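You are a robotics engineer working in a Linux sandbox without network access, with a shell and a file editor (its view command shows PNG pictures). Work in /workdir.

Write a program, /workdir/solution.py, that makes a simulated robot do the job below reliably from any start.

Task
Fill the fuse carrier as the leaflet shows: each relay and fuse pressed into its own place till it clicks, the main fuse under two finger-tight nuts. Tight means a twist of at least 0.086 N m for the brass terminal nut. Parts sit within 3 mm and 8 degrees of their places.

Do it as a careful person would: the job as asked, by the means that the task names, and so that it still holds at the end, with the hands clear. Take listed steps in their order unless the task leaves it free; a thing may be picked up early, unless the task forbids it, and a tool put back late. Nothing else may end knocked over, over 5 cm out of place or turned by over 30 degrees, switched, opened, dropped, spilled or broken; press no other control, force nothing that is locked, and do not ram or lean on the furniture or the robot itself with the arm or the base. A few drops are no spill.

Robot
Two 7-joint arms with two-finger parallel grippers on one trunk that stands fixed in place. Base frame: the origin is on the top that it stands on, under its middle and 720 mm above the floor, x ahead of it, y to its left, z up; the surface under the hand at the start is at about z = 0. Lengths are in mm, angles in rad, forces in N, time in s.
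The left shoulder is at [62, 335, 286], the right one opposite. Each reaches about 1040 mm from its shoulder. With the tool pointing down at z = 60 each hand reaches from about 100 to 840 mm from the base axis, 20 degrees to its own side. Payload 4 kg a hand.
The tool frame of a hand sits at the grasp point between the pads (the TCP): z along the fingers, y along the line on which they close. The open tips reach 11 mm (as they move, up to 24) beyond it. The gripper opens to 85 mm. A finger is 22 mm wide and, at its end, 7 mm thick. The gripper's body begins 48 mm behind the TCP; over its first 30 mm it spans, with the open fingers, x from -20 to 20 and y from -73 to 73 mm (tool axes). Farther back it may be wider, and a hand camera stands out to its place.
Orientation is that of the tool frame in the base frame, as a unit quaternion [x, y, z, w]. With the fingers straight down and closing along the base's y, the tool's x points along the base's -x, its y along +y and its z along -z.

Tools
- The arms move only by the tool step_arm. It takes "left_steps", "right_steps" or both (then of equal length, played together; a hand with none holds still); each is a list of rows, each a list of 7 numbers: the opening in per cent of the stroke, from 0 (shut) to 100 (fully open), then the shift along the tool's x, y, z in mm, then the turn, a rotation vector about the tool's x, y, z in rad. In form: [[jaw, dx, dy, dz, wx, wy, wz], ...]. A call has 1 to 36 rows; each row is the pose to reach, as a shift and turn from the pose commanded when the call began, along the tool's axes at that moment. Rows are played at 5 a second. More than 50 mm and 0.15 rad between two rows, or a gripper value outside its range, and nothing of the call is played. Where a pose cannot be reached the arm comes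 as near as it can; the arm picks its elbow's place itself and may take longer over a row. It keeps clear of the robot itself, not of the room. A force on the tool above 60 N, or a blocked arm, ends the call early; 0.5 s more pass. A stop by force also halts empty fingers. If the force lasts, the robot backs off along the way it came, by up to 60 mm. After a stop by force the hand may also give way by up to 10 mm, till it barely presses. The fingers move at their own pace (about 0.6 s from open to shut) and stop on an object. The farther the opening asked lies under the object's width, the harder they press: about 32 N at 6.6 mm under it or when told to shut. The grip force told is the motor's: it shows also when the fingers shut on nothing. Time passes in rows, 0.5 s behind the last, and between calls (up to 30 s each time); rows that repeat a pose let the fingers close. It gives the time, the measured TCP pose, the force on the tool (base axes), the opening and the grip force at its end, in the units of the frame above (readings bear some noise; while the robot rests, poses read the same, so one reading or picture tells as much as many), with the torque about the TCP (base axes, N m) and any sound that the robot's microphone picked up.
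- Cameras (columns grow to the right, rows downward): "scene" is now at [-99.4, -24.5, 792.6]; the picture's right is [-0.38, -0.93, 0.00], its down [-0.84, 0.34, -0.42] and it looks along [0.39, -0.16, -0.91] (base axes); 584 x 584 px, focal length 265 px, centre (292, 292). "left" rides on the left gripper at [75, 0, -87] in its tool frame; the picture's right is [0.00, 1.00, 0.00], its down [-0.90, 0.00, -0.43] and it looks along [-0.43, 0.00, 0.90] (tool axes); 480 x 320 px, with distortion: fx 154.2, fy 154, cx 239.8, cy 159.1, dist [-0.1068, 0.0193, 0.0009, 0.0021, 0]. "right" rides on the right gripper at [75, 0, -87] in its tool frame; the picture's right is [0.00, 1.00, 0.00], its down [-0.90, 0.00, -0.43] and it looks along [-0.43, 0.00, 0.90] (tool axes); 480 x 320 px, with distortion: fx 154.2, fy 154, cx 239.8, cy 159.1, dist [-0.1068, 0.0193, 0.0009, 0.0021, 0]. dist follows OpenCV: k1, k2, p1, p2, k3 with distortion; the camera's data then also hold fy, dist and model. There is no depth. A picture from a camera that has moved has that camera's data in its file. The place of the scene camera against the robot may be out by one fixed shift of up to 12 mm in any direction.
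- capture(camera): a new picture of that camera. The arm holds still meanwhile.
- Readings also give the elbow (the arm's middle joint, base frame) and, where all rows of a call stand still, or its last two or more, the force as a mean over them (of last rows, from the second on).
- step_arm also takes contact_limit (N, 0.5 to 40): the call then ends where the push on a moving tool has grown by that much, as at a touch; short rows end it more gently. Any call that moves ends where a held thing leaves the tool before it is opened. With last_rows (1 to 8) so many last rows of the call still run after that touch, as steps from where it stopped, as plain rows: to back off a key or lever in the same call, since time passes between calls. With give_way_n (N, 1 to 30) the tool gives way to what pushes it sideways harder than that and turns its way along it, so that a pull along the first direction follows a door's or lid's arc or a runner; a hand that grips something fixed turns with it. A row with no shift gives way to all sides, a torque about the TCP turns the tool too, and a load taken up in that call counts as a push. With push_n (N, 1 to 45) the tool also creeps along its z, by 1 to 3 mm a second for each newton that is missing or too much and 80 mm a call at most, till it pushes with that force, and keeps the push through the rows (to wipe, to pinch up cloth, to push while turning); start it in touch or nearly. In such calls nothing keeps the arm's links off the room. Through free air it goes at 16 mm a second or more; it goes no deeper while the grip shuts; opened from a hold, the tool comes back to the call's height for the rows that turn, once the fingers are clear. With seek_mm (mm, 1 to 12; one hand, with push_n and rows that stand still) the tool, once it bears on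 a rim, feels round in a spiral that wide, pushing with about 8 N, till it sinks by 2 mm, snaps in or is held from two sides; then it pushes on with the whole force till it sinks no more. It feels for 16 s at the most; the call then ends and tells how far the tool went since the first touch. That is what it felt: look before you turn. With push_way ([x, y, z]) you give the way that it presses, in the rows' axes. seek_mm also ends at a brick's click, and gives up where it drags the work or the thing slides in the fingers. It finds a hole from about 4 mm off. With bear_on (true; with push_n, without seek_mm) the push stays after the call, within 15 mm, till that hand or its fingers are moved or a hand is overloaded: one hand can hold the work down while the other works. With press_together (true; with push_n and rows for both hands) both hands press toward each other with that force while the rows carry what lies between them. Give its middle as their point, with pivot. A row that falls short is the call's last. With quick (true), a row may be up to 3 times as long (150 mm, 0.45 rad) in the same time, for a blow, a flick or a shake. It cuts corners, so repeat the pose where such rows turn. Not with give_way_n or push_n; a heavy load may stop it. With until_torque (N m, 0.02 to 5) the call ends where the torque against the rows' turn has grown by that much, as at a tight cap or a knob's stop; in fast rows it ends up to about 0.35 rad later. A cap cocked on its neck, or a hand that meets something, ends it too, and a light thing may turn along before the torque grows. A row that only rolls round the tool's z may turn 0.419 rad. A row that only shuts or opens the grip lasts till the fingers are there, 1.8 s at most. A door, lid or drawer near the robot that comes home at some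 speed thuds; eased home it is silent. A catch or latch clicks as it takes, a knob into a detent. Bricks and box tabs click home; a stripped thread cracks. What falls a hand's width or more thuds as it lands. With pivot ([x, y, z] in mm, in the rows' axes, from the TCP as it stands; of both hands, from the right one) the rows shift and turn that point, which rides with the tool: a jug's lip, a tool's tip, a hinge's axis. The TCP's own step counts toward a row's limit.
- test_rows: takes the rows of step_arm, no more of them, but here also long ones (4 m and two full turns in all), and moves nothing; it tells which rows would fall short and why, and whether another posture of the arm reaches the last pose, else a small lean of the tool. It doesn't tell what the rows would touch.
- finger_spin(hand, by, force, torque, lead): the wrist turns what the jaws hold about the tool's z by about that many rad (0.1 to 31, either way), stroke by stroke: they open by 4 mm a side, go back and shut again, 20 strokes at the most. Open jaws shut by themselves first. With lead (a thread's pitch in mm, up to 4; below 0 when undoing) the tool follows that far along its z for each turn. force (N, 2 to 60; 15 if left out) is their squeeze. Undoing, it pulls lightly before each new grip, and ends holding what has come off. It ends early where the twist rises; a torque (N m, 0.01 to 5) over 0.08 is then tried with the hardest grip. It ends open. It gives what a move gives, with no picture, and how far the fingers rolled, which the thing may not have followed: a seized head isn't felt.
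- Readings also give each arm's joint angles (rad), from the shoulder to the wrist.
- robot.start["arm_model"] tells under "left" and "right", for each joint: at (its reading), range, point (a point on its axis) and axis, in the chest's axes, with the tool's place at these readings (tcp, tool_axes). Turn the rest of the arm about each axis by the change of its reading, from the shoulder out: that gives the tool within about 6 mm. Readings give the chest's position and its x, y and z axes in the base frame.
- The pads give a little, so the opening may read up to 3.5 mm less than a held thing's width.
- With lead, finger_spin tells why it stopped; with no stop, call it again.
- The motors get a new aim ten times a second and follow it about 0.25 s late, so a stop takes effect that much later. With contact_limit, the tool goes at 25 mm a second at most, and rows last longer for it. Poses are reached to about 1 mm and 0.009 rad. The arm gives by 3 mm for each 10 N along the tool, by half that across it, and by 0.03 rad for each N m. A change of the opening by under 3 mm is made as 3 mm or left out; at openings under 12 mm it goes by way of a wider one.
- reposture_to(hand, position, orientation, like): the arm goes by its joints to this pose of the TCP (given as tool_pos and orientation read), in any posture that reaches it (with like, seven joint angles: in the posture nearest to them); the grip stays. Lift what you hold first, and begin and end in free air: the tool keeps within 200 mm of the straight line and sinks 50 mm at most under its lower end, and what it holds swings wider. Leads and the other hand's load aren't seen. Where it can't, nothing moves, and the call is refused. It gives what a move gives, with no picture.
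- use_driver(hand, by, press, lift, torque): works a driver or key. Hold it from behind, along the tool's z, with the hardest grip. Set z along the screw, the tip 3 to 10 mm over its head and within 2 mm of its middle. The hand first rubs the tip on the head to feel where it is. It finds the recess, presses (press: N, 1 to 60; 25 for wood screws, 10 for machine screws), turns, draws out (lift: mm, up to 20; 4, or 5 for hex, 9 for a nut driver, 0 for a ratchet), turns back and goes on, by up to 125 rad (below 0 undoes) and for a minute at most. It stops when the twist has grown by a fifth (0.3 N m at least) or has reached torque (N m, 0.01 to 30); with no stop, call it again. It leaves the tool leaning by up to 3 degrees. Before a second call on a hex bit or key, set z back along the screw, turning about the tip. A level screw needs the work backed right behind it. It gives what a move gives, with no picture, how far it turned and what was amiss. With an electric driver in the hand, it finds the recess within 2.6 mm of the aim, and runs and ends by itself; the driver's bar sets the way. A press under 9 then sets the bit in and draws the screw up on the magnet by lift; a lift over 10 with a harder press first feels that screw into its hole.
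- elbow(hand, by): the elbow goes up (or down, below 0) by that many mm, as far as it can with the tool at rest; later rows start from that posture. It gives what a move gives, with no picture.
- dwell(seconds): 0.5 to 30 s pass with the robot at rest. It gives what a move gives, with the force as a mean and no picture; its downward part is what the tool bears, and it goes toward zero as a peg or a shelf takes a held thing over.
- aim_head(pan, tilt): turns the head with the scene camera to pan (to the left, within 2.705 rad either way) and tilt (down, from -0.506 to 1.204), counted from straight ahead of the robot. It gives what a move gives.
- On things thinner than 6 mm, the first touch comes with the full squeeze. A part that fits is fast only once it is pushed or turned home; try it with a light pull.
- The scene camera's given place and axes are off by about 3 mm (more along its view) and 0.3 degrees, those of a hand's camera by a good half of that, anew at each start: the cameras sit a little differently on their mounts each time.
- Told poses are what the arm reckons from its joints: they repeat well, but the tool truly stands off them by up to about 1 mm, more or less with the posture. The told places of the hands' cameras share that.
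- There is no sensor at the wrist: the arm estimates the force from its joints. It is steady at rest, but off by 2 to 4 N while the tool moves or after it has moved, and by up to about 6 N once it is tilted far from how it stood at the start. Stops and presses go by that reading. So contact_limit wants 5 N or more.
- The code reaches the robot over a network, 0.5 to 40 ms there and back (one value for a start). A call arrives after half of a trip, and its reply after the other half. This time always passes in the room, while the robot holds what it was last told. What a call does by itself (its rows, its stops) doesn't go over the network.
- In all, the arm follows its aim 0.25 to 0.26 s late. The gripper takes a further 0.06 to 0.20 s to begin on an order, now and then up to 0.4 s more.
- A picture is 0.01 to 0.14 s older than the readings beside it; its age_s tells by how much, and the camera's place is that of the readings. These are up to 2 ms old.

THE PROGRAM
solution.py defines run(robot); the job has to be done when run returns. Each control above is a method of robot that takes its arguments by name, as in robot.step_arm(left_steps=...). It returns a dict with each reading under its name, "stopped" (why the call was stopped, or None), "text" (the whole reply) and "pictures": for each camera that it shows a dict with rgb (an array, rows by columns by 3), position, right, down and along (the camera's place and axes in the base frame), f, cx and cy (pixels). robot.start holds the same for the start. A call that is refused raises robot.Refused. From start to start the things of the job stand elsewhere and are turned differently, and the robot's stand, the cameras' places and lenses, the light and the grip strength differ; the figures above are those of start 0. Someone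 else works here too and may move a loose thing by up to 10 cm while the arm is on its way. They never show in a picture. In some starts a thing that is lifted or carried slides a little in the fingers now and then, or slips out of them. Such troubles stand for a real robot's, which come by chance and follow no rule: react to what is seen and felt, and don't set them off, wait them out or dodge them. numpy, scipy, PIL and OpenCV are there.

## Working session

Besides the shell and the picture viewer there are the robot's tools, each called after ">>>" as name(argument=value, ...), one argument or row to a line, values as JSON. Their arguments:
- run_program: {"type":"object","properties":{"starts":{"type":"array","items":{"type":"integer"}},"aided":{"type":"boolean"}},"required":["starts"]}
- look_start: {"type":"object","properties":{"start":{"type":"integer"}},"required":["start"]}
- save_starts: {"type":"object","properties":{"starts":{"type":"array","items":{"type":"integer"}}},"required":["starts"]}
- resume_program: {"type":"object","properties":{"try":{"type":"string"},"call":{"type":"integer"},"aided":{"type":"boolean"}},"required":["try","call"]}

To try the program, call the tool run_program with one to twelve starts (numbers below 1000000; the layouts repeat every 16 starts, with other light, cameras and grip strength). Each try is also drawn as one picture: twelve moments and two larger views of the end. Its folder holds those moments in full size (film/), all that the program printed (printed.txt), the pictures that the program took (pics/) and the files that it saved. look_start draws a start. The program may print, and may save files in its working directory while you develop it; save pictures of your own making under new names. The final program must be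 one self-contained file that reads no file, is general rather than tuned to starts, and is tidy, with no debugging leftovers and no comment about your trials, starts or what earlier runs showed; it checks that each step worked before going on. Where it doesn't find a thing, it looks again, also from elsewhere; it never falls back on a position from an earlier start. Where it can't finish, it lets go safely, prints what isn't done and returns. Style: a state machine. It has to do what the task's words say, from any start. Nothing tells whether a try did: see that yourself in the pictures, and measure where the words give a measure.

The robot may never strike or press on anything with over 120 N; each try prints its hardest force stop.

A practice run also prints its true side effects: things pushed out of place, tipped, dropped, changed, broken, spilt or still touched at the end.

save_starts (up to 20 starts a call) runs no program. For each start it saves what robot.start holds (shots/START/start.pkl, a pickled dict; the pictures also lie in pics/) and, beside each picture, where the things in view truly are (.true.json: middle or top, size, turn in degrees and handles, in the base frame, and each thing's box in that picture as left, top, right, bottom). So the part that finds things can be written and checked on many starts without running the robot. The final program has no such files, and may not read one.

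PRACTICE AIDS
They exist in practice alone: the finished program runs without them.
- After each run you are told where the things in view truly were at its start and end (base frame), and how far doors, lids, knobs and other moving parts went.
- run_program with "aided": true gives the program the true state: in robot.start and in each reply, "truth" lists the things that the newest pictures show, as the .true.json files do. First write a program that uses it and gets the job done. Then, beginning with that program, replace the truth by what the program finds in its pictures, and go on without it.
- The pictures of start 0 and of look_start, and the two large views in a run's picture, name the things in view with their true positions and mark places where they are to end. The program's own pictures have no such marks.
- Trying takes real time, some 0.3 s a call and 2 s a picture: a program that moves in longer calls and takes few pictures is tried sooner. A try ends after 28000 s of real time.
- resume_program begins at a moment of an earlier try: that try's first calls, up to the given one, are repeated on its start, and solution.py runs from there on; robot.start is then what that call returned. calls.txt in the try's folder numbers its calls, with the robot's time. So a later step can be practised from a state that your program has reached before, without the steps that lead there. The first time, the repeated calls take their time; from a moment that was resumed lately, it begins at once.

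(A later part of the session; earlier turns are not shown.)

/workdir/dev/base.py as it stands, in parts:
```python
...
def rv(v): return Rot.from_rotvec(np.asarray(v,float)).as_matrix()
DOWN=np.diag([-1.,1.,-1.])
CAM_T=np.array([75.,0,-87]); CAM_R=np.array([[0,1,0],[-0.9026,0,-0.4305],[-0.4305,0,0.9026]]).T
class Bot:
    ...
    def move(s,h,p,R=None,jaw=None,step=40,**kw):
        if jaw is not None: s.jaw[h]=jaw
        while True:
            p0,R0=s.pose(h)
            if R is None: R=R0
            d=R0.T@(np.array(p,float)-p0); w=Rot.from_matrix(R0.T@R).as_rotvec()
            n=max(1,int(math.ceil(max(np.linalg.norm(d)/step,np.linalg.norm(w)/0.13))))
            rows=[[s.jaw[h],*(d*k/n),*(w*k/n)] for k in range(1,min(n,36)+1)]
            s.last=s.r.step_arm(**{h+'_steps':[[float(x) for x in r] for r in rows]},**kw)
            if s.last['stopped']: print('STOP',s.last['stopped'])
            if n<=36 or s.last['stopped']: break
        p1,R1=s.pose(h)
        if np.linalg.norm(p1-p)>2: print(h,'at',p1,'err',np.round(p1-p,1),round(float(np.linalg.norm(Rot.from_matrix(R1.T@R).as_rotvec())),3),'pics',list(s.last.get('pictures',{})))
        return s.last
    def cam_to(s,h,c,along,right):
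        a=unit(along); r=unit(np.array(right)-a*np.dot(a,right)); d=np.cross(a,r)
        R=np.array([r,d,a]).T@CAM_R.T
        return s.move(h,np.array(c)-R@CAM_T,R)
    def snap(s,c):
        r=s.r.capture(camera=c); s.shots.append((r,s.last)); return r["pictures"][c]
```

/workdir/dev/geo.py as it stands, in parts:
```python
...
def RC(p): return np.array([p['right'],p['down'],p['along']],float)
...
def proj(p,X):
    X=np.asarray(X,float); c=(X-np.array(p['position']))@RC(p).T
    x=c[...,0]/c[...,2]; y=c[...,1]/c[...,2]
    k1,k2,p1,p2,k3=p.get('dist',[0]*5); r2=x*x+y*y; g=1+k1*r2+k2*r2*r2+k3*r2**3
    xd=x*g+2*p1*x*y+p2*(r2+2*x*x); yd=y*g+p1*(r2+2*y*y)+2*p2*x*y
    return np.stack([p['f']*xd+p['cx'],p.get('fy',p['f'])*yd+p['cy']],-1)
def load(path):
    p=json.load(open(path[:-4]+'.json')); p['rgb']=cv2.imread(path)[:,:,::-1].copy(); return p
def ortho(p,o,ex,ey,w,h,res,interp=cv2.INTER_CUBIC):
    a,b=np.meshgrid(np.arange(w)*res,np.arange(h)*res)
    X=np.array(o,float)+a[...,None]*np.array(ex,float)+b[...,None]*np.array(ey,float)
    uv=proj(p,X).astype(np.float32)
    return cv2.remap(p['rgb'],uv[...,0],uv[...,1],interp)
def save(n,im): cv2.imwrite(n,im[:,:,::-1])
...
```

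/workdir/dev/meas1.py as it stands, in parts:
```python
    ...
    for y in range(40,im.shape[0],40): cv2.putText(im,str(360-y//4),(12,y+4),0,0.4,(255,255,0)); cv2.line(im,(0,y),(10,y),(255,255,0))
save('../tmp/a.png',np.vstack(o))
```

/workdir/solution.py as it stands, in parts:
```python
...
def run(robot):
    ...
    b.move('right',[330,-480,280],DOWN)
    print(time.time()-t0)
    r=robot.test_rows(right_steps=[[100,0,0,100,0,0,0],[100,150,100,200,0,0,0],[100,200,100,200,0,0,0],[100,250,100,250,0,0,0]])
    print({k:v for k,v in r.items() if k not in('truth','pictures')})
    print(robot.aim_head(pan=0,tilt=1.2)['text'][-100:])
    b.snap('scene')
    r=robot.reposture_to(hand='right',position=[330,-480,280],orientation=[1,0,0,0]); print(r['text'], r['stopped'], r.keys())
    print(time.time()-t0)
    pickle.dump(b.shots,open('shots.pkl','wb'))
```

View /workdir/tmp/a.png

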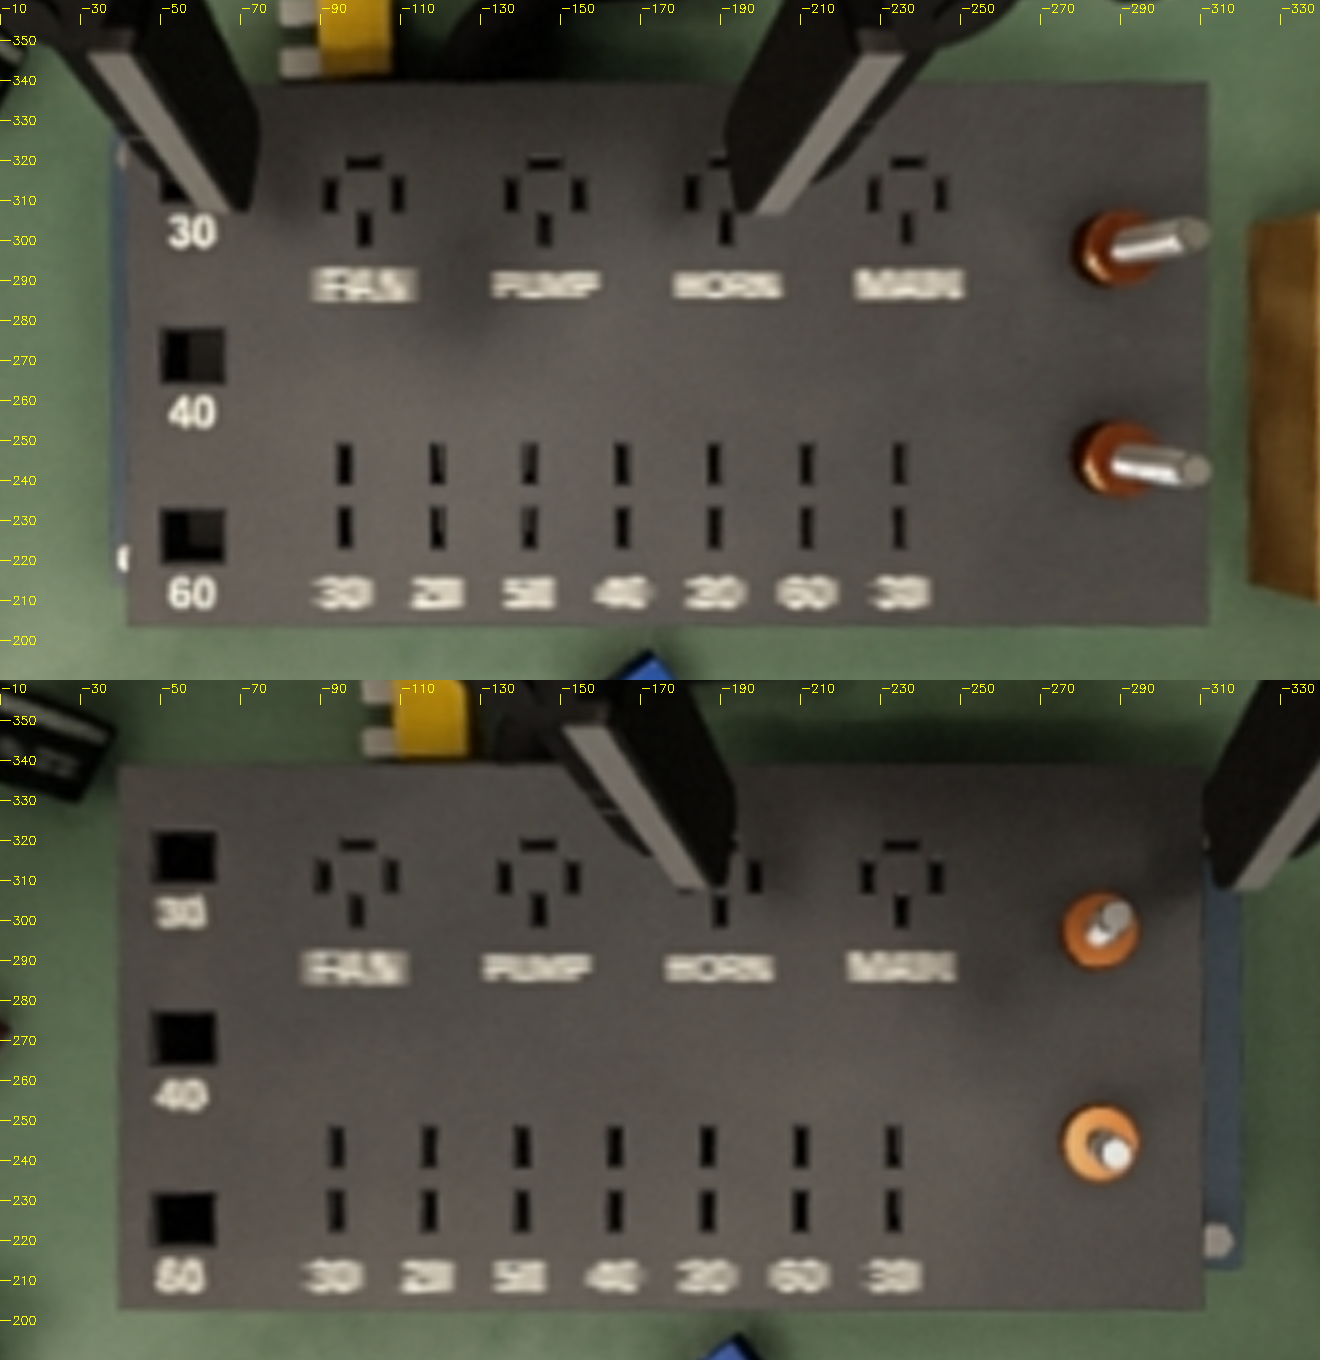

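```bash
cd /workdir/dev; cat > kin0.py <<'EOF'
import pickle,numpy as np
from scipy.spatial.transform import Rotation as Rot
np.set_printoptions(precision=3,suppress=True,linewidth=160)
for st in (0,5):
  s=pickle.load(open(f'../shots/{st}/start.pkl','rb'))
  for h in ('left','right'):
    m=s['arm_model'][h]; P=np.array(m['point']+[m['tcp']]); A=np.array(m['axis']+m['tool_axes'])
    for i in range(7):
        R=Rot.from_rotvec(-A[i]/np.linalg.norm(A[i])*m['at'][i]).as_matrix()
        P[i+1:]=(P[i+1:]-P[i])@R.T+P[i]; A[i+1:]=A[i+1:]@R.T
    print(h,P.round(1).tolist(),A.round(2).tolist())
EOF
python3 kin0.py; cat > lay.py <<'EOF'
from geo import *
ims=[]
for st in range(16):
    p=load(f'../shots/{st}/pics/000_scene.png')
    im=ortho(p,[850,800,20],[0,-1,0],[-1,0,0],470,260,3.8,cv2.INTER_AREA).copy()
    for y in range(-800,801,200): cv2.line(im,(int((800-y)/3.8),0),(int((800-y)/3.8),6 if y else 14),(255,255,0))
    for x in range(0,801,200): cv2.line(im,(0,int((850-x)/3.8)),(6,int((850-x)/3.8)),(255,255,0))
    for y in (330,-330): cv2.circle(im,(int((800-y)/3.8),int(790/3.8)),12,(255,0,0))
    cv2.putText(im,str(st),(10,250),0,0.6,(255,255,0))
    ims.append(im)
save('../tmp/a.png',np.vstack([np.hstack(ims[i:i+4]) for i in range(0,16,4)]))
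EOF
python3 lay.py
```

```text
left [[60.0, 330.0, -128.3], [60.0, 335.4, 0.0], [60.0, 341.7, 210.5], [59.9, 335.4, 420.8], [59.9, 329.0, 629.2], [60.0, 328.8, 735.1], [59.9, 328.6, 902.5], [59.9, 328.6, 1044.6]] [[0.0, 0.0, -1.0], [0.0, 1.0, 0.0], [0.0, -0.0, 1.0], [0.0, 1.0, 0.0], [-0.0, -0.0, 1.0], [-0.0, 1.0, 0.0], [0.0, -0.0, 1.0], [-1.0, 0.0, 0.0], [-0.0, -1.0, -0.0], [0.0, -0.0, 1.0]]
right [[60.0, -330.0, -128.3], [60.0, -335.4, 0.0], [60.0, -341.8, 210.4], [60.0, -335.4, 420.8], [60.1, -329.0, 629.2], [60.1, -328.8, 735.1], [60.0, -328.6, 902.6], [60.1, -328.7, 1044.6]] [[0.0, 0.0, 1.0], [0.0, 1.0, 0.0], [-0.0, -0.0, -1.0], [0.0, 1.0, 0.0], [-0.0, 0.0, -1.0], [-0.0, 1.0, 0.0], [-0.0, 0.0, -1.0], [-1.0, -0.0, 0.0], [0.0, -1.0, -0.0], [0.0, -0.0, 1.0]]
left [[60.0, 330.0, -128.3], [60.0, 335.4, 0.0], [60.0, 341.8, 210.3], [60.0, 335.3, 420.8], [59.9, 329.0, 629.2], [59.9, 328.8, 735.1], [59.9, 328.6, 902.6], [59.9, 328.6, 1044.6]] [[0.0, 0.0, -1.0], [-0.0, 1.0, 0.0], [-0.0, -0.0, 1.0], [0.0, 1.0, -0.0], [-0.0, 0.0, 1.0], [-0.0, 1.0, 0.0], [-0.0, -0.0, 1.0], [-1.0, -0.0, -0.0], [0.0, -1.0, -0.0], [-0.0, -0.0, 1.0]]
right [[60.0, -330.0, -128.3], [60.0, -335.4, 0.0], [60.0, -341.7, 210.4], [60.1, -335.4, 420.8], [60.1, -329.0, 629.1], [60.0, -328.8, 735.1], [60.1, -328.6, 902.5], [60.2, -328.7, 1044.6]] [[0.0, 0.0, 1.0], [0.0, 1.0, 0.0], [-0.0, 0.0, -1.0], [-0.0, 1.0, -0.0], [0.0, 0.0, -1.0], [0.0, 1.0, -0.0], [-0.0, -0.0, -1.0], [-1.0, 0.0, 0.0], [-0.0, -1.0, 0.0], [0.0, 0.0, 1.0]]
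```

View /workdir/tmp/a.png

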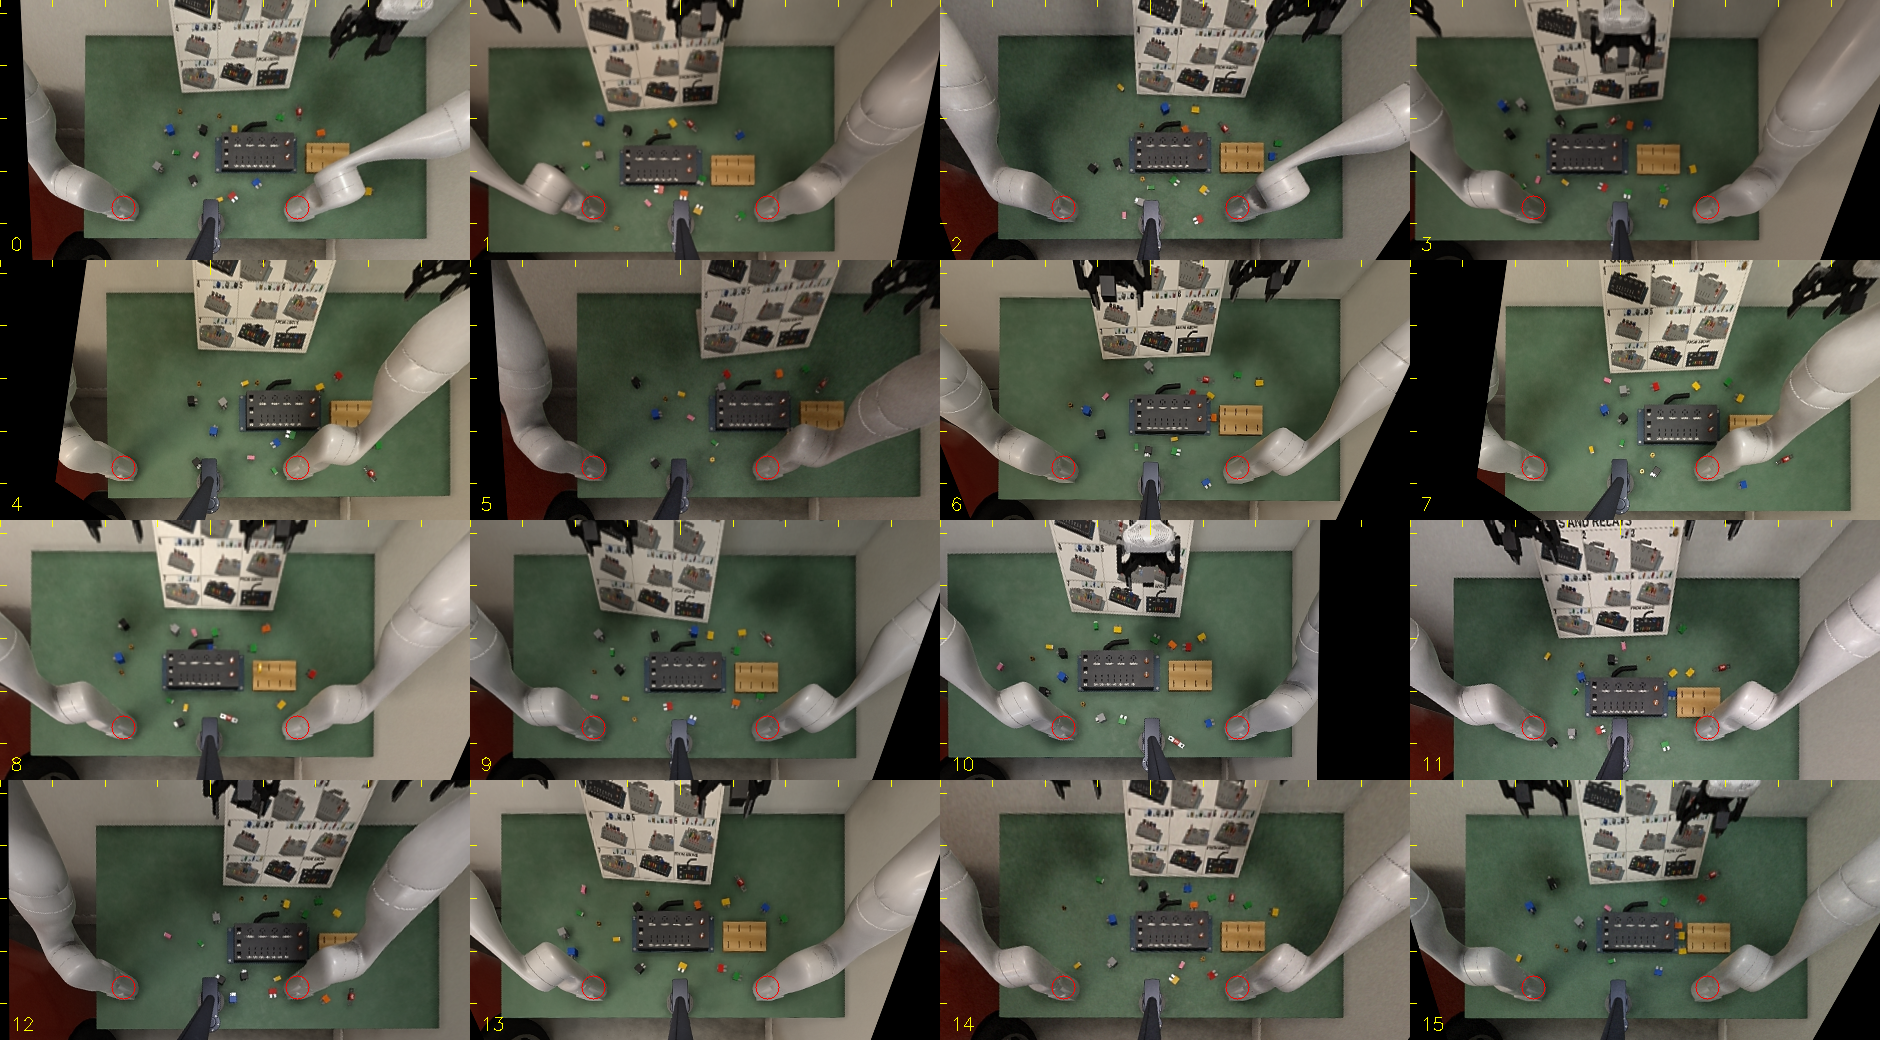

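```bash
cd /workdir; python3 - <<'EOF'
s=open('dev/base.py').read()
s=s.replace("for k in range(1,min(n,36)+1)]","for k in range(1,min(n,36)+1)]\n            if n<=33: rows+=[rows[-1]]*3")
open('dev/base.py','w').write(s)
EOF
cat dev/base.py > solution.py; cat >> solution.py <<'EOF'
def rz(a): return rv([0,0,a])
def run(robot):
    b=Bot(robot); t0=time.time()
    def repo(h,p,R):
        b.last=robot.reposture_to(hand=h,position=[float(x) for x in p],orientation=Rot.from_matrix(R).as_quat().tolist())
    def look(h,target,dist,yaw,pitch,rep=False):
        a=rz(yaw)@np.array([math.sin(pitch),0,-math.cos(pitch)]); r=rz(yaw)@np.array([0,1,0])
        c=np.array(target)-a*dist
        if rep:
            R=np.array([r,np.cross(a,r),a]).T@CAM_R.T; repo(h,c-R@CAM_T+[0,0,60],R)
        b.cam_to(h,c,a,r); b.snap(h)
    b.move('right',[330,-480,280],DOWN)
    b.move('left',[330,-60,250],DOWN,jaw=100)
    for y in (-70,-130,-190,-250):
        look('left',[290,y,45],160,0,0.1)
    for yaw in (0.8,1.2):
        look('left',[285,-120,45],190,yaw,0.3)
    b.move('left',[330,-60,250],DOWN)
    look('left',[260,-200,45],240,0,0.6)
    b.move('left',[330,100,250],DOWN)
    look('left',[0,0,60],330,math.pi,0.9,True)
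    look('left',[0,0,60],330,math.pi+0.7,0.9)
    look('left',[60,-330,60],400,math.pi+0.9,0.9)
    b.move('left',[330,100,300])
    repo('left',[380,200,300],DOWN)
    b.move('right',[380,-60,250],DOWN)
    look('left',[380,-60,320],260,-math.pi/2,1.45,True)
    b.move('right',[380,-60,250],DOWN,jaw=0); b.snap('left'); b.snap('right')
    b.move('right',[380,-60,250],rz(math.pi/2)@DOWN); b.snap('left')
    b.move('right',[380,-60,250],rz(math.pi/2)@DOWN,jaw=40); b.snap('left'); b.snap('right'); print(b.last['right_finger_gap'])
    b.move('right',[380,-60,250],rz(math.pi/2)@DOWN,jaw=100); b.snap('left'); b.snap('right')
    pickle.dump(b.shots,open('shots.pkl','wb'))
EOF
```

```text
(no output)
```

>>> run_program(
  starts=[0],
  aided=true,
)

```text
start 0: the program ran to its end; ended at 75 s after 42 calls; force stops 0; side effects: none; picture: runs/006_start0/film.png
truly, at the start (base frame, mm): main fuse middle [441.0, -341.0, 7.0], turned 94.0 degrees; brass terminal nut middle [426.0, -29.0, 6.0], turned 173.0 degrees; brass terminal nut middle [441.0, 125.0, 6.0], turned -128.0 degrees; black relay middle [366.0, 37.0, 14.0], turned 63.0 degrees; grey relay middle [218.0, 204.0, 14.0], turned -123.0 degrees; black relay middle [166.0, 69.0, 14.0], turned -154.0 degrees; blue relay middle [362.0, 165.0, 14.0], turned 109.0 degrees; pink cartridge fuse middle [269.0, 61.0, 6.0], turned -125.0 degrees; green cartridge fuse middle [280.0, 138.0, 6.0], turned 177.0 degrees; yellow cartridge fuse middle [96.0, -30.0, 6.0], turned -159.0 degrees; yellow blade fuse middle [372.0, -82.0, 5.0], turned -89.0 degrees; red blade fuse middle [108.0, -83.0, 5.0], turned 40.0 degrees; orange blade fuse middle [353.0, -427.0, 5.0], turned 11.0 degrees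; yellow blade fuse middle [131.0, -618.0, 5.0], turned -96.0 degrees; blue blade fuse middle [160.0, -177.0, 5.0], turned -143.0 degrees; green blade fuse middle [426.0, -269.0, 5.0], turned -16.0 degrees
truly, at the end (base frame, mm): main fuse middle [441.0, -341.0, 7.0], turned 94.0 degrees; brass terminal nut middle [426.0, -29.0, 6.0], turned 173.0 degrees; brass terminal nut middle [441.0, 125.0, 6.0], turned -128.0 degrees; black relay middle [366.0, 37.0, 14.0], turned 63.0 degrees; grey relay middle [218.0, 204.0, 14.0], turned -123.0 degrees; black relay middle [166.0, 69.0, 14.0], turned -154.0 degrees; blue relay middle [362.0, 165.0, 14.0], turned 109.0 degrees; pink cartridge fuse middle [269.0, 61.0, 6.0], turned -125.0 degrees; green cartridge fuse middle [280.0, 138.0, 6.0], turned 177.0 degrees; yellow cartridge fuse middle [96.0, -30.0, 6.0], turned -159.0 degrees; yellow blade fuse middle [372.0, -82.0, 5.0], turned -89.0 degrees; red blade fuse middle [108.0, -83.0, 5.0], turned 40.0 degrees; orange blade fuse middle [353.0, -427.0, 5.0], turned 11.0 degrees; yellow blade fuse middle [131.0, -618.0, 5.0], turned -96.0 degrees; blue blade fuse middle [160.0, -177.0, 5.0], turned -143.0 degrees; green blade fuse middle [426.0, -269.0, 5.0], turned -16.0 degrees
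34.0
```

```bash
cd /workdir/dev; python3 -c "
from geo import *
S=pickle.load(open('../runs/006_start0/shots.pkl','rb'))
P=[list(s[0]['pictures'].values())[0] for s in S]
print(len(P))
def g(im): return (255*(im/255.)**0.6).astype(np.uint8)
def dr(p,segs):
    im=cv2.resize(g(p['rgb']),None,fx=2,fy=2,interpolation=cv2.INTER_CUBIC)
    for a,b in segs:
        uv=(proj(p,np.linspace(a,b,11))*2+0.5)
        for u in uv: cv2.circle(im,(int(u[0]),int(u[1])),1,(255,0,0),-1)
    return im
post=[([0,0,0],[0,0,200]),([100,0,0],[100,0,200]),([0,0,0],[100,0,0]),([60,-330,0],[60,-330,200])]
o=[dr(P[8],post)[60:400,280:680][::-1,::-1],dr(P[9],post)[60:400,330:730][::-1,::-1],dr(P[7],post)[60:400,280:680][::-1,::-1]]
t=[([380,-60,230],[380,-60,430]),([280,-60,250],[480,-60,250]),([380,-160,250],[380,40,250]),([380,-160,350],[380,40,350]),([280,-60,350],[480,-60,350])]
o2=[dr(P[i],t)[60:400,280:680][::-1,::-1] for i in (10,11,13)]
save('../tmp/a.png',cv2.resize(np.vstack([np.hstack(o),np.hstack(o2)]),None,fx=1.5,fy=1.5,interpolation=cv2.INTER_CUBIC))
"; cat ../runs/006_start0/calls.txt | tr '\n' ';' | cut -c1-1200
```

```text
18
1 1.9 s step_arm;2 4.2 s step_arm;3 6.2 s step_arm;4 6.2 s capture;5 7.7 s step_arm;6 7.7 s capture;7 9.2 s step_arm;8 9.2 s capture;9 10.7 s step_arm;10 10.8 s capture;11 13.3 s step_arm;12 13.3 s capture;13 15.2 s step_arm;14 15.2 s capture;15 18.3 s step_arm;16 20.6 s step_arm;17 20.7 s capture;18 23.6 s step_arm;19 33.2 s reposture_to;20 34.8 s step_arm;21 34.8 s capture;22 37.1 s step_arm;23 37.1 s capture;24 39.6 s step_arm;25 39.6 s capture;26 42.4 s step_arm;27 52.0 s reposture_to;28 55.3 s step_arm;29 65.8 s reposture_to;30 67.3 s step_arm;31 67.3 s capture;32 68.6 s step_arm;33 68.6 s capture;34 68.7 s capture;35 72.4 s step_arm;36 72.4 s capture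;37 73.7 s step_arm;38 73.7 s capture;39 73.7 s capture;40 75.1 s step_arm;41 75.1 s capture;42 75.1 s capture;
```

View /workdir/tmp/a.png

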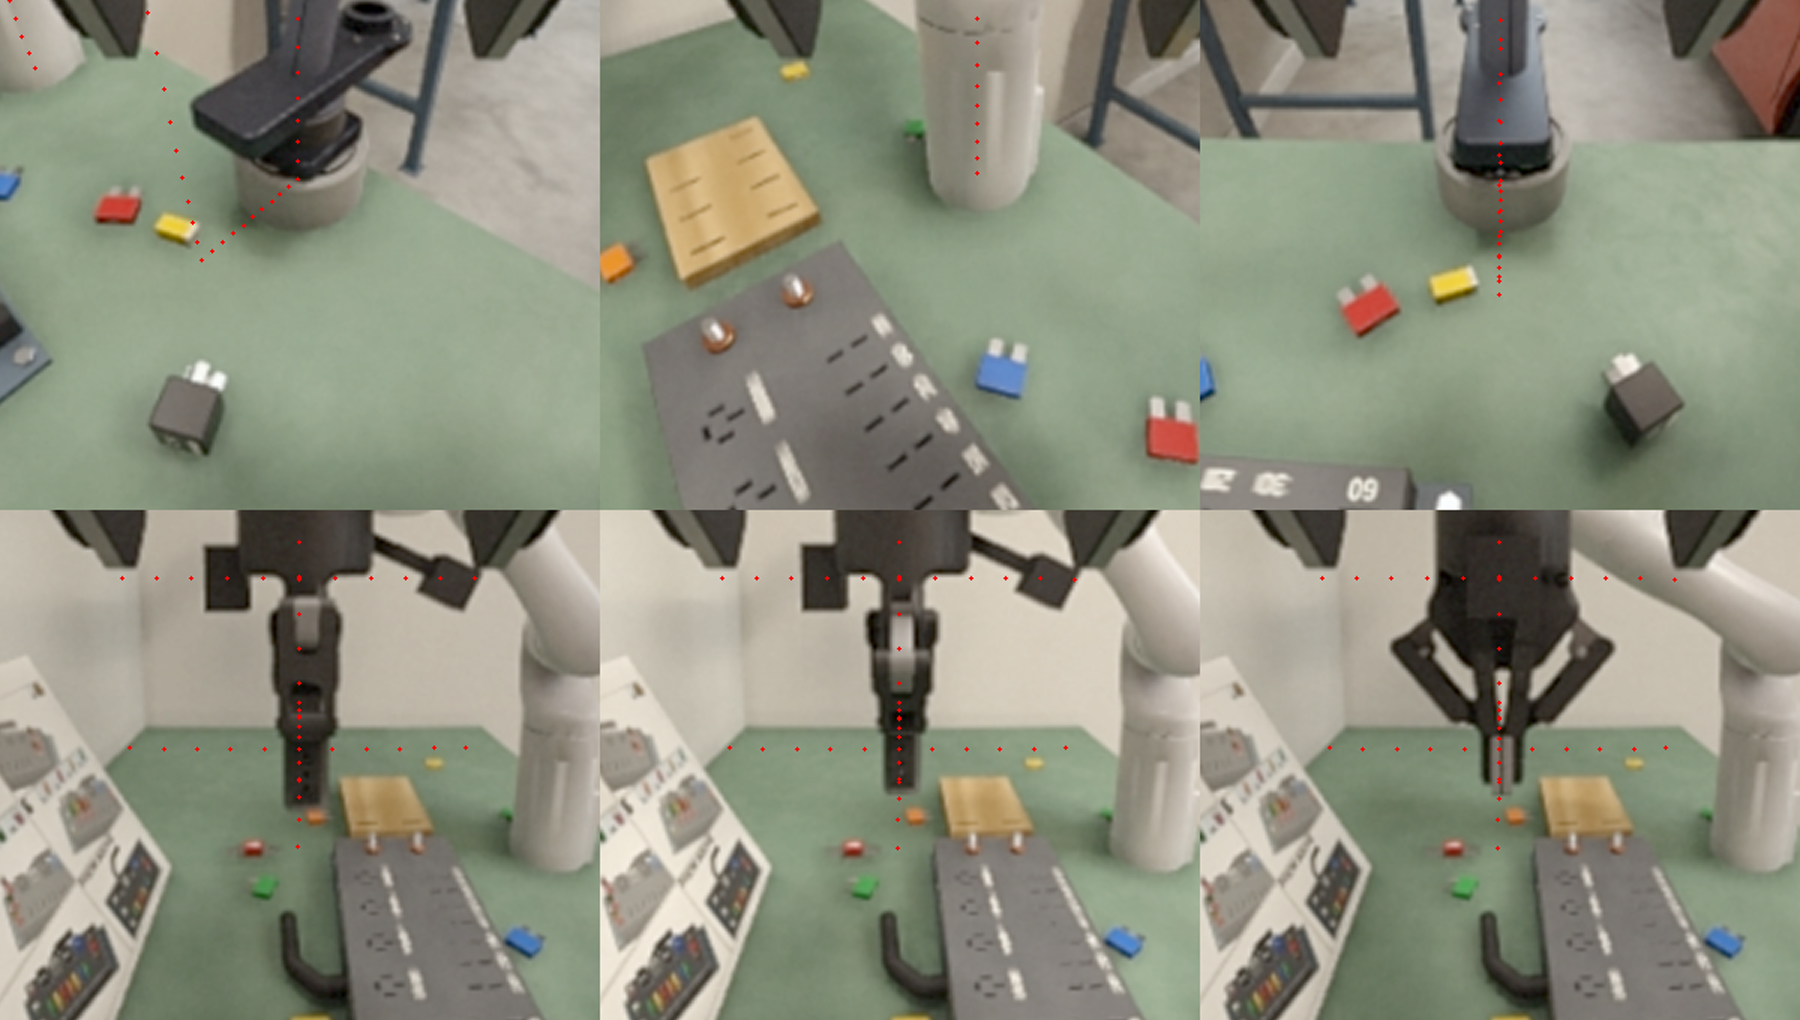

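```bash
cd /workdir/dev; cat > ba.py <<'EOF'
from geo import *
from scipy.optimize import least_squares
from scipy.spatial.transform import Rotation as Rot
from scipy.special import erf
np.set_printoptions(precision=2,suppress=True,linewidth=170)
S=pickle.load(open('../runs/006_start0/shots.pkl','rb'))
P=[list(s[0]['pictures'].values())[0] for s in S]
P=[P[i] for i in (0,1,2,3,4,5,6,9)]
F=[]
for x in (45,0,-45): F.append((x,119,7,8))
for k in range(4):
    y=76-45*k
    F+=[(40,y+8.4,4.4,1.7),(40,y-8.4,4.4,1.7),(48,y,1.7,4.4),(31.5,y,4.4,1.7)]
for k in range(7): F+=[(-27,81-23*k,5.3,1.7),(-43,81-23*k,5.3,1.7)]
F=np.array(F,float)
def box(t,h,s=0.8): return 0.5*(erf((t+h)/s/1.414)-erf((t-h)/s/1.414))
def meas(p,c,f,rng=3.5):
    res=0.25; hx,hy=f[2]+2.2,f[3]+2.2
    a=np.arange(-round(hx/res),round(hx/res)+1)*res; b=np.arange(-round(hy/res),round(hy/res)+1)*res
    T=(1-box(a,f[2])[:,None]*box(b,f[3])[None]).astype(np.float32)
    n=int(rng/res)
    im=ortho(p,[c[0]+a[0]-n*res,c[1]+b[0]-n*res,c[2]],[0,1,0],[1,0,0],len(b)+2*n,len(a)+2*n,res).astype(np.float32).mean(2)
    m=cv2.matchTemplate(im,T,cv2.TM_CCOEFF_NORMED); i,j=np.unravel_index(m.argmax(),m.shape)
    if not(0<i<2*n and 0<j<2*n) or m[i,j]<0.85: return None
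    di=0.5*(m[i-1,j]-m[i+1,j])/(m[i-1,j]-2*m[i,j]+m[i+1,j]); dj=0.5*(m[i,j-1]-m[i,j+1])/(m[i,j-1]-2*m[i,j]+m[i,j+1])
    return proj(p,np.array([c[0]+(i+di-n)*res,c[1]+(j+dj-n)*res,c[2]]))
obs=[]
for v,p in enumerate(P):
    for k,f in enumerate(F):
        uv=meas(p,[271.3+f[0],-176.5+f[1],43],f)
        if uv is not None: obs.append((v,k,*uv))
obs=np.array(obs); print(np.bincount(obs[:,0].astype(int)))
def adj(p,m,d):
    q=dict(p); R=RC(p); q['position']=np.array(p['position'])+R.T@m[:3]+d[:3]
    R2=Rot.from_rotvec(m[3:6]/1000).as_matrix()@R@Rot.from_rotvec(d[3:]/1000).as_matrix()
    q['right'],q['down'],q['along']=R2; q['cx']=p['cx']+m[6]; q['cy']=p['cy']+m[7]; return q
n=len(F)
def res(x):
    X=np.c_[F[:,:2]+[271.3,-176.5]+x[:2*n].reshape(-1,2),np.full(n,43+x[2*n])]; m=x[2*n+1:2*n+9]; D=x[2*n+9:].reshape(-1,6)
    r=[]
    for v,p in enumerate(P):
        o=obs[obs[:,0]==v]; r.append((proj(adj(p,m,D[v]),X[o[:,1].astype(int)])-o[:,2:]).ravel()/0.12)
    r.append(m/[1.2,1.2,2,3,3,3,0.5,0.5]); r.append((D/[.3,.3,.3,1,1,1]).ravel())
    return np.concatenate(r)
s=least_squares(res,np.zeros(2*n+9+6*len(P)),loss='soft_l1'); x=s.x
print('rms',np.sqrt(np.mean(s.fun[:2*len(obs)]**2))*0.12,'z',43+x[2*n],'mount',x[2*n+1:2*n+9]); print(x[2*n+9:].reshape(-1,6))
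print((F[:,:2]+x[:2*n].reshape(-1,2)).T)
Q=[adj(p,x[2*n+1:2*n+9],d) for p,d in zip(P,x[2*n+9:].reshape(-1,6))]
pickle.dump((Q,x[2*n+1:2*n+9]),open('Q.pkl','wb'))
EOF
python3 ba.py
```

```text
[31 30 33 31 33 32 29]
rms 0.10411518903952437 z 41.958226805527374 mount [ 2.14  1.7   2.03  0.88  1.26 -0.94  0.05 -0.1 ]
[[-0.   -0.02 -0.36  1.56 -0.91  0.01]
 [-0.01  0.06 -0.1   0.59  0.15 -0.07]
 [-0.11 -0.06 -0.07 -0.68 -0.15  1.01]
 [ 0.15 -0.15  0.46 -0.13  0.15 -0.24]
 [-0.02 -0.05  0.18  0.09  0.02  0.12]
 [-0.08  0.06  0.08  0.12 -0.23 -0.33]
 [ 0.08  0.16 -0.09 -0.32  1.66 -0.32]
 [ 0.    0.    0.    0.    0.    0.  ]]
[[ 46.34   1.42 -43.4   41.54  41.47  49.39  32.99  41.35  41.47  49.38  33.04  41.53  41.55  49.44  33.07  41.49  41.54  49.45  33.06 -25.43 -41.46 -25.5  -41.43
  -25.46 -41.49 -25.42 -41.57 -25.52 -41.55 -25.47 -41.59 -25.53 -41.58]
 [121.02 121.04 121.03  86.6   69.69  78.26  78.18  41.63  24.87  33.45  33.29  -3.29 -20.18 -11.69 -11.73 -48.32 -65.08 -56.87 -56.73  83.16  83.17  60.23  60.25
   37.27  37.27  14.34  14.34  -8.68  -8.64 -31.68 -31.63 -54.59 -54.59]]
```

```bash
cd /workdir/dev; cat >> geo.py <<'EOF'
from scipy.spatial.transform import Rotation as Rot
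def adj(p,m):
    q=dict(p); R=RC(p); q['position']=np.array(p['position'])+R.T@m[:3]
    q['right'],q['down'],q['along']=Rot.from_rotvec(m[3:6]/1000).as_matrix()@R; return q
def wbox(c,h,R=np.eye(3),t=np.zeros(3)):
    V=np.array([[i,j,k] for i in(-1,1) for j in(-1,1) for k in(-1,1)])*h+c
    V=V@R.T+t
    return [np.linspace(V[a],V[b],8) for a in range(8) for b in range(a) if bin(a^b).count('1')==1]
def wcirc(c,r,R=np.eye(3),t=np.zeros(3),n=24):
    a=np.linspace(0,2*np.pi,n+1); return [(np.c_[r*np.cos(a),r*np.sin(a),0*a]+c)@R.T+t]
def overlay(p,c,lines,half=30,s=7,gamma=0.8):
    u,v=np.round(proj(p,np.array(c,float))).astype(int)
    im=cv2.copyMakeBorder(p['rgb'],300,300,300,300,0)[v+300-half:v+300+half,u+300-half:u+300+half]
    im=cv2.resize((255*(im/255.)**gamma).astype(np.uint8),None,fx=s,fy=s,interpolation=cv2.INTER_CUBIC)
    o=im.copy()
    for L in lines:
        uv=(proj(p,L)-[u-half,v-half]+0.5)*s-0.5
        cv2.polylines(o,[np.round(uv*16).astype(np.int32)],False,(0,255,255),1,cv2.LINE_AA,4)
    return cv2.addWeighted(im,0.45,o,0.55,0)
def grid(ims,n):
    ims=list(ims)
    while len(ims)%n: ims.append(np.zeros_like(ims[0]))
    return np.vstack([np.hstack(ims[i:i+n]) for i in range(0,len(ims),n)])
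def rz(a): return Rot.from_rotvec([0,0,a]).as_matrix()
EOF
cat > m2.py <<'EOF'
from geo import *
Q,m=pickle.load(open('Q.pkl','rb'))
S=pickle.load(open('../runs/005_start0/shots.pkl','rb')); P=[adj(list(s[0]['pictures'].values())[0],m) for s in S]
S=pickle.load(open('../runs/006_start0/shots.pkl','rb')); P6=[adj(list(s[0]['pictures'].values())[0],m) for s in S]
C=np.array([271.3+1.48,-176.5+2.2,0])
L=wbox([0,0,35],[68,135,7],t=C)+wbox([0,0,3],[74,155,3],t=C)
for x in(25.4,-25.4):
    L+=wcirc([x,-108,42],9,t=C)+wcirc([x,-108,47],9,t=C)+wcirc([x,-108,47],4,t=C)+wcirc([x,-108,65],4,t=C)
o=[overlay(p,C+[0,-108,50],L,40,6) for p in (Q[1],Q[3],Q[6],P[8])]
o+=[overlay(P6[10],C+[0,-108,50],L,20,12),overlay(P[8],C+[-68,-135,20],L,40,6)]
save('../tmp/a.png',grid(o,3))
EOF
python3 m2.py
```

```text
(no output)
```

View /workdir/tmp/a.png

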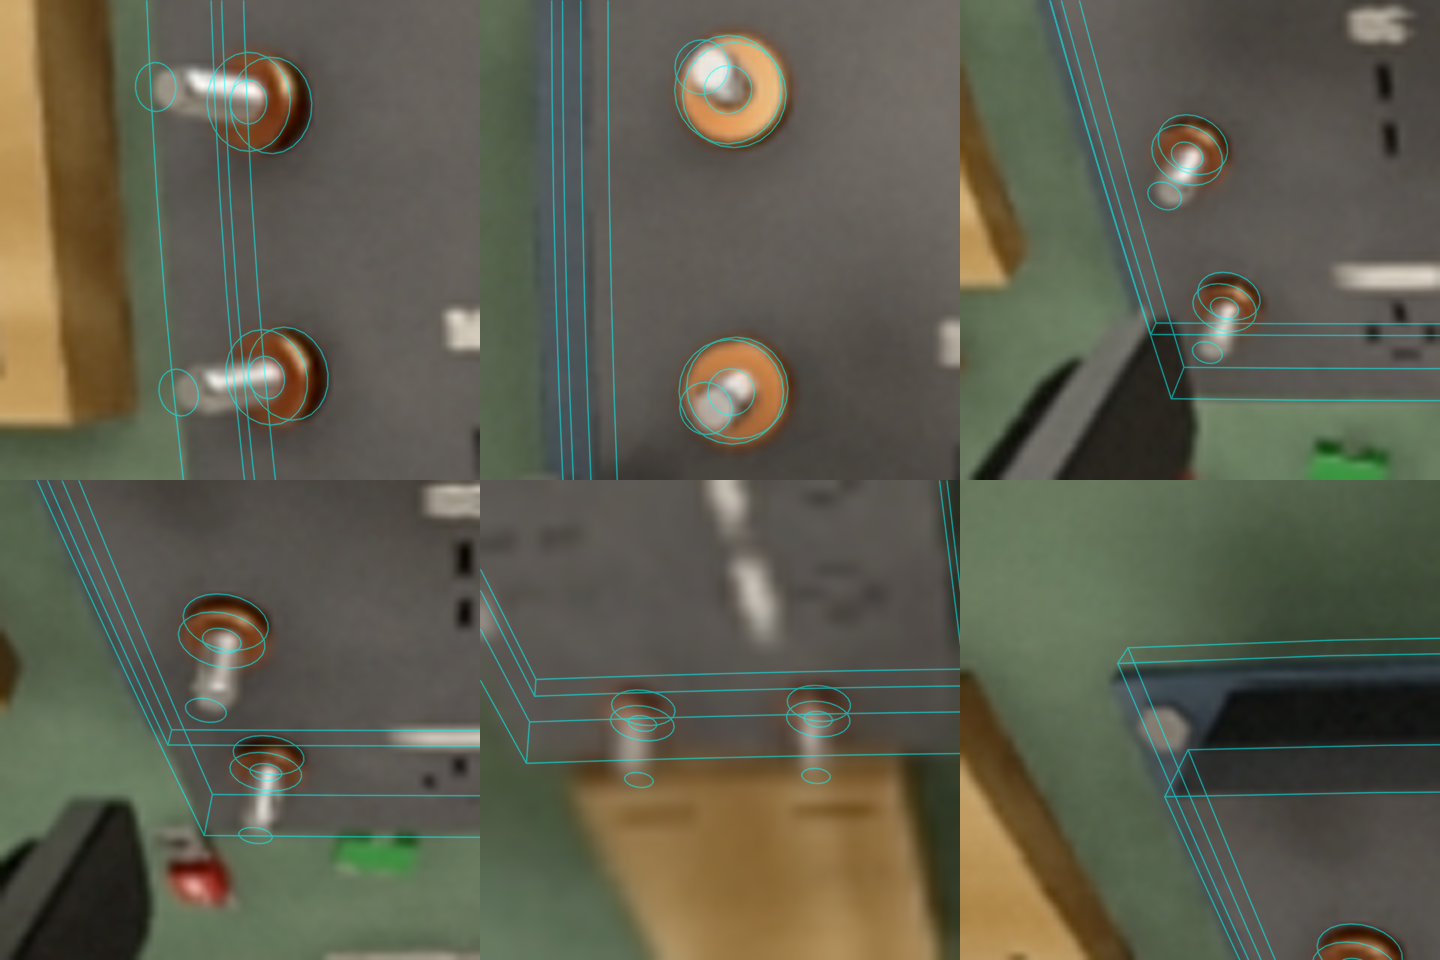

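```bash
cd /workdir/dev; cat > m3.py <<'EOF'
from geo import *
Q,m=pickle.load(open('Q.pkl','rb'))
S=pickle.load(open('../runs/005_start0/shots.pkl','rb')); P=[adj(list(s[0]['pictures'].values())[0],m*(1 if 'left' in s[0]['pictures'] else 0)) for s in S]
def lie(d,up):  # part R: -z along heading d, 'up' axis vertical
    z=-np.array([np.cos(np.radians(d)),np.sin(np.radians(d)),0]); n=np.array([0,0,1.])
    if up=='-y': y=-n; x=np.cross(y,z)
    if up=='x': x=n; y=np.cross(z,x)
    return np.array([x,y,z]).T
def relay(c,d):
    R=lie(d,'-y'); L=wbox([0,0,6],[14,14,12.5],R,c)
    for x,y,a,b in [(0,8.4,3.15,.4),(0,-8.4,3.15,.4),(8,0,.4,3.15),(-8.4,0,3.15,.4)]: L+=wbox([x,y,-12.5],[a,b,6],R,c)
    return L
def blade(c,d):
    R=lie(d,'-y'); L=wbox([0,0,6.3],[14.6,4.5,10.8],R,c)
    for x in(8,-8): L+=wbox([x,0,-10.8],[4,.4,6.3],R,c)
    return L
def cart(c,d):
    R=lie(d,'x'); return wbox([0,0,-1.25],[6,7,12.25],R,c)+wbox([0,0,12.25],[6,7,1.25],R,c)
def nut(c): return wcirc([0,0,0],8.5,t=c)+wcirc([0,0,2],8.5,t=c)+wcirc([0,0,11],7,t=c)+wcirc([0,0,11],4,t=c)
def main(c,d):
    R=rz(np.radians(d)); return wbox([0,0,6.5],[13,9.5,6.5],R,c)+wbox([0,0,4],[34.5,8,.75],R,c)+wcirc([25.4,0,4.7],4.3,R,c)+wcirc([-25.4,0,4.7],4.3,R,c)
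T=[(9,relay,[362,165,14],109),(11,relay,[362,165,14],109),(12,relay,[366,37,14],63),(13,blade,[372,-82,4.5],91),(11,cart,[280,138,6],-93),(10,cart,[269,61,6],-35)]
o=[overlay(P[i],c,f(np.array(c,float),d),26,8) for i,f,c,d in T]
for i in (12,13,9): 
    c=np.array([426,-29,0.]) if i>9 else np.array([441,125,0.]); o.append(overlay(P[i],c+[0,0,5],nut(c),16,13))
for i in (14,17,15): c=np.array([441,-341,0.]); o.append(overlay(P[i],c,main(c,4),40,5.2))
save('../tmp/a.png',grid(o,4))
EOF
python3 m3.py
```

```text
(no output)
```

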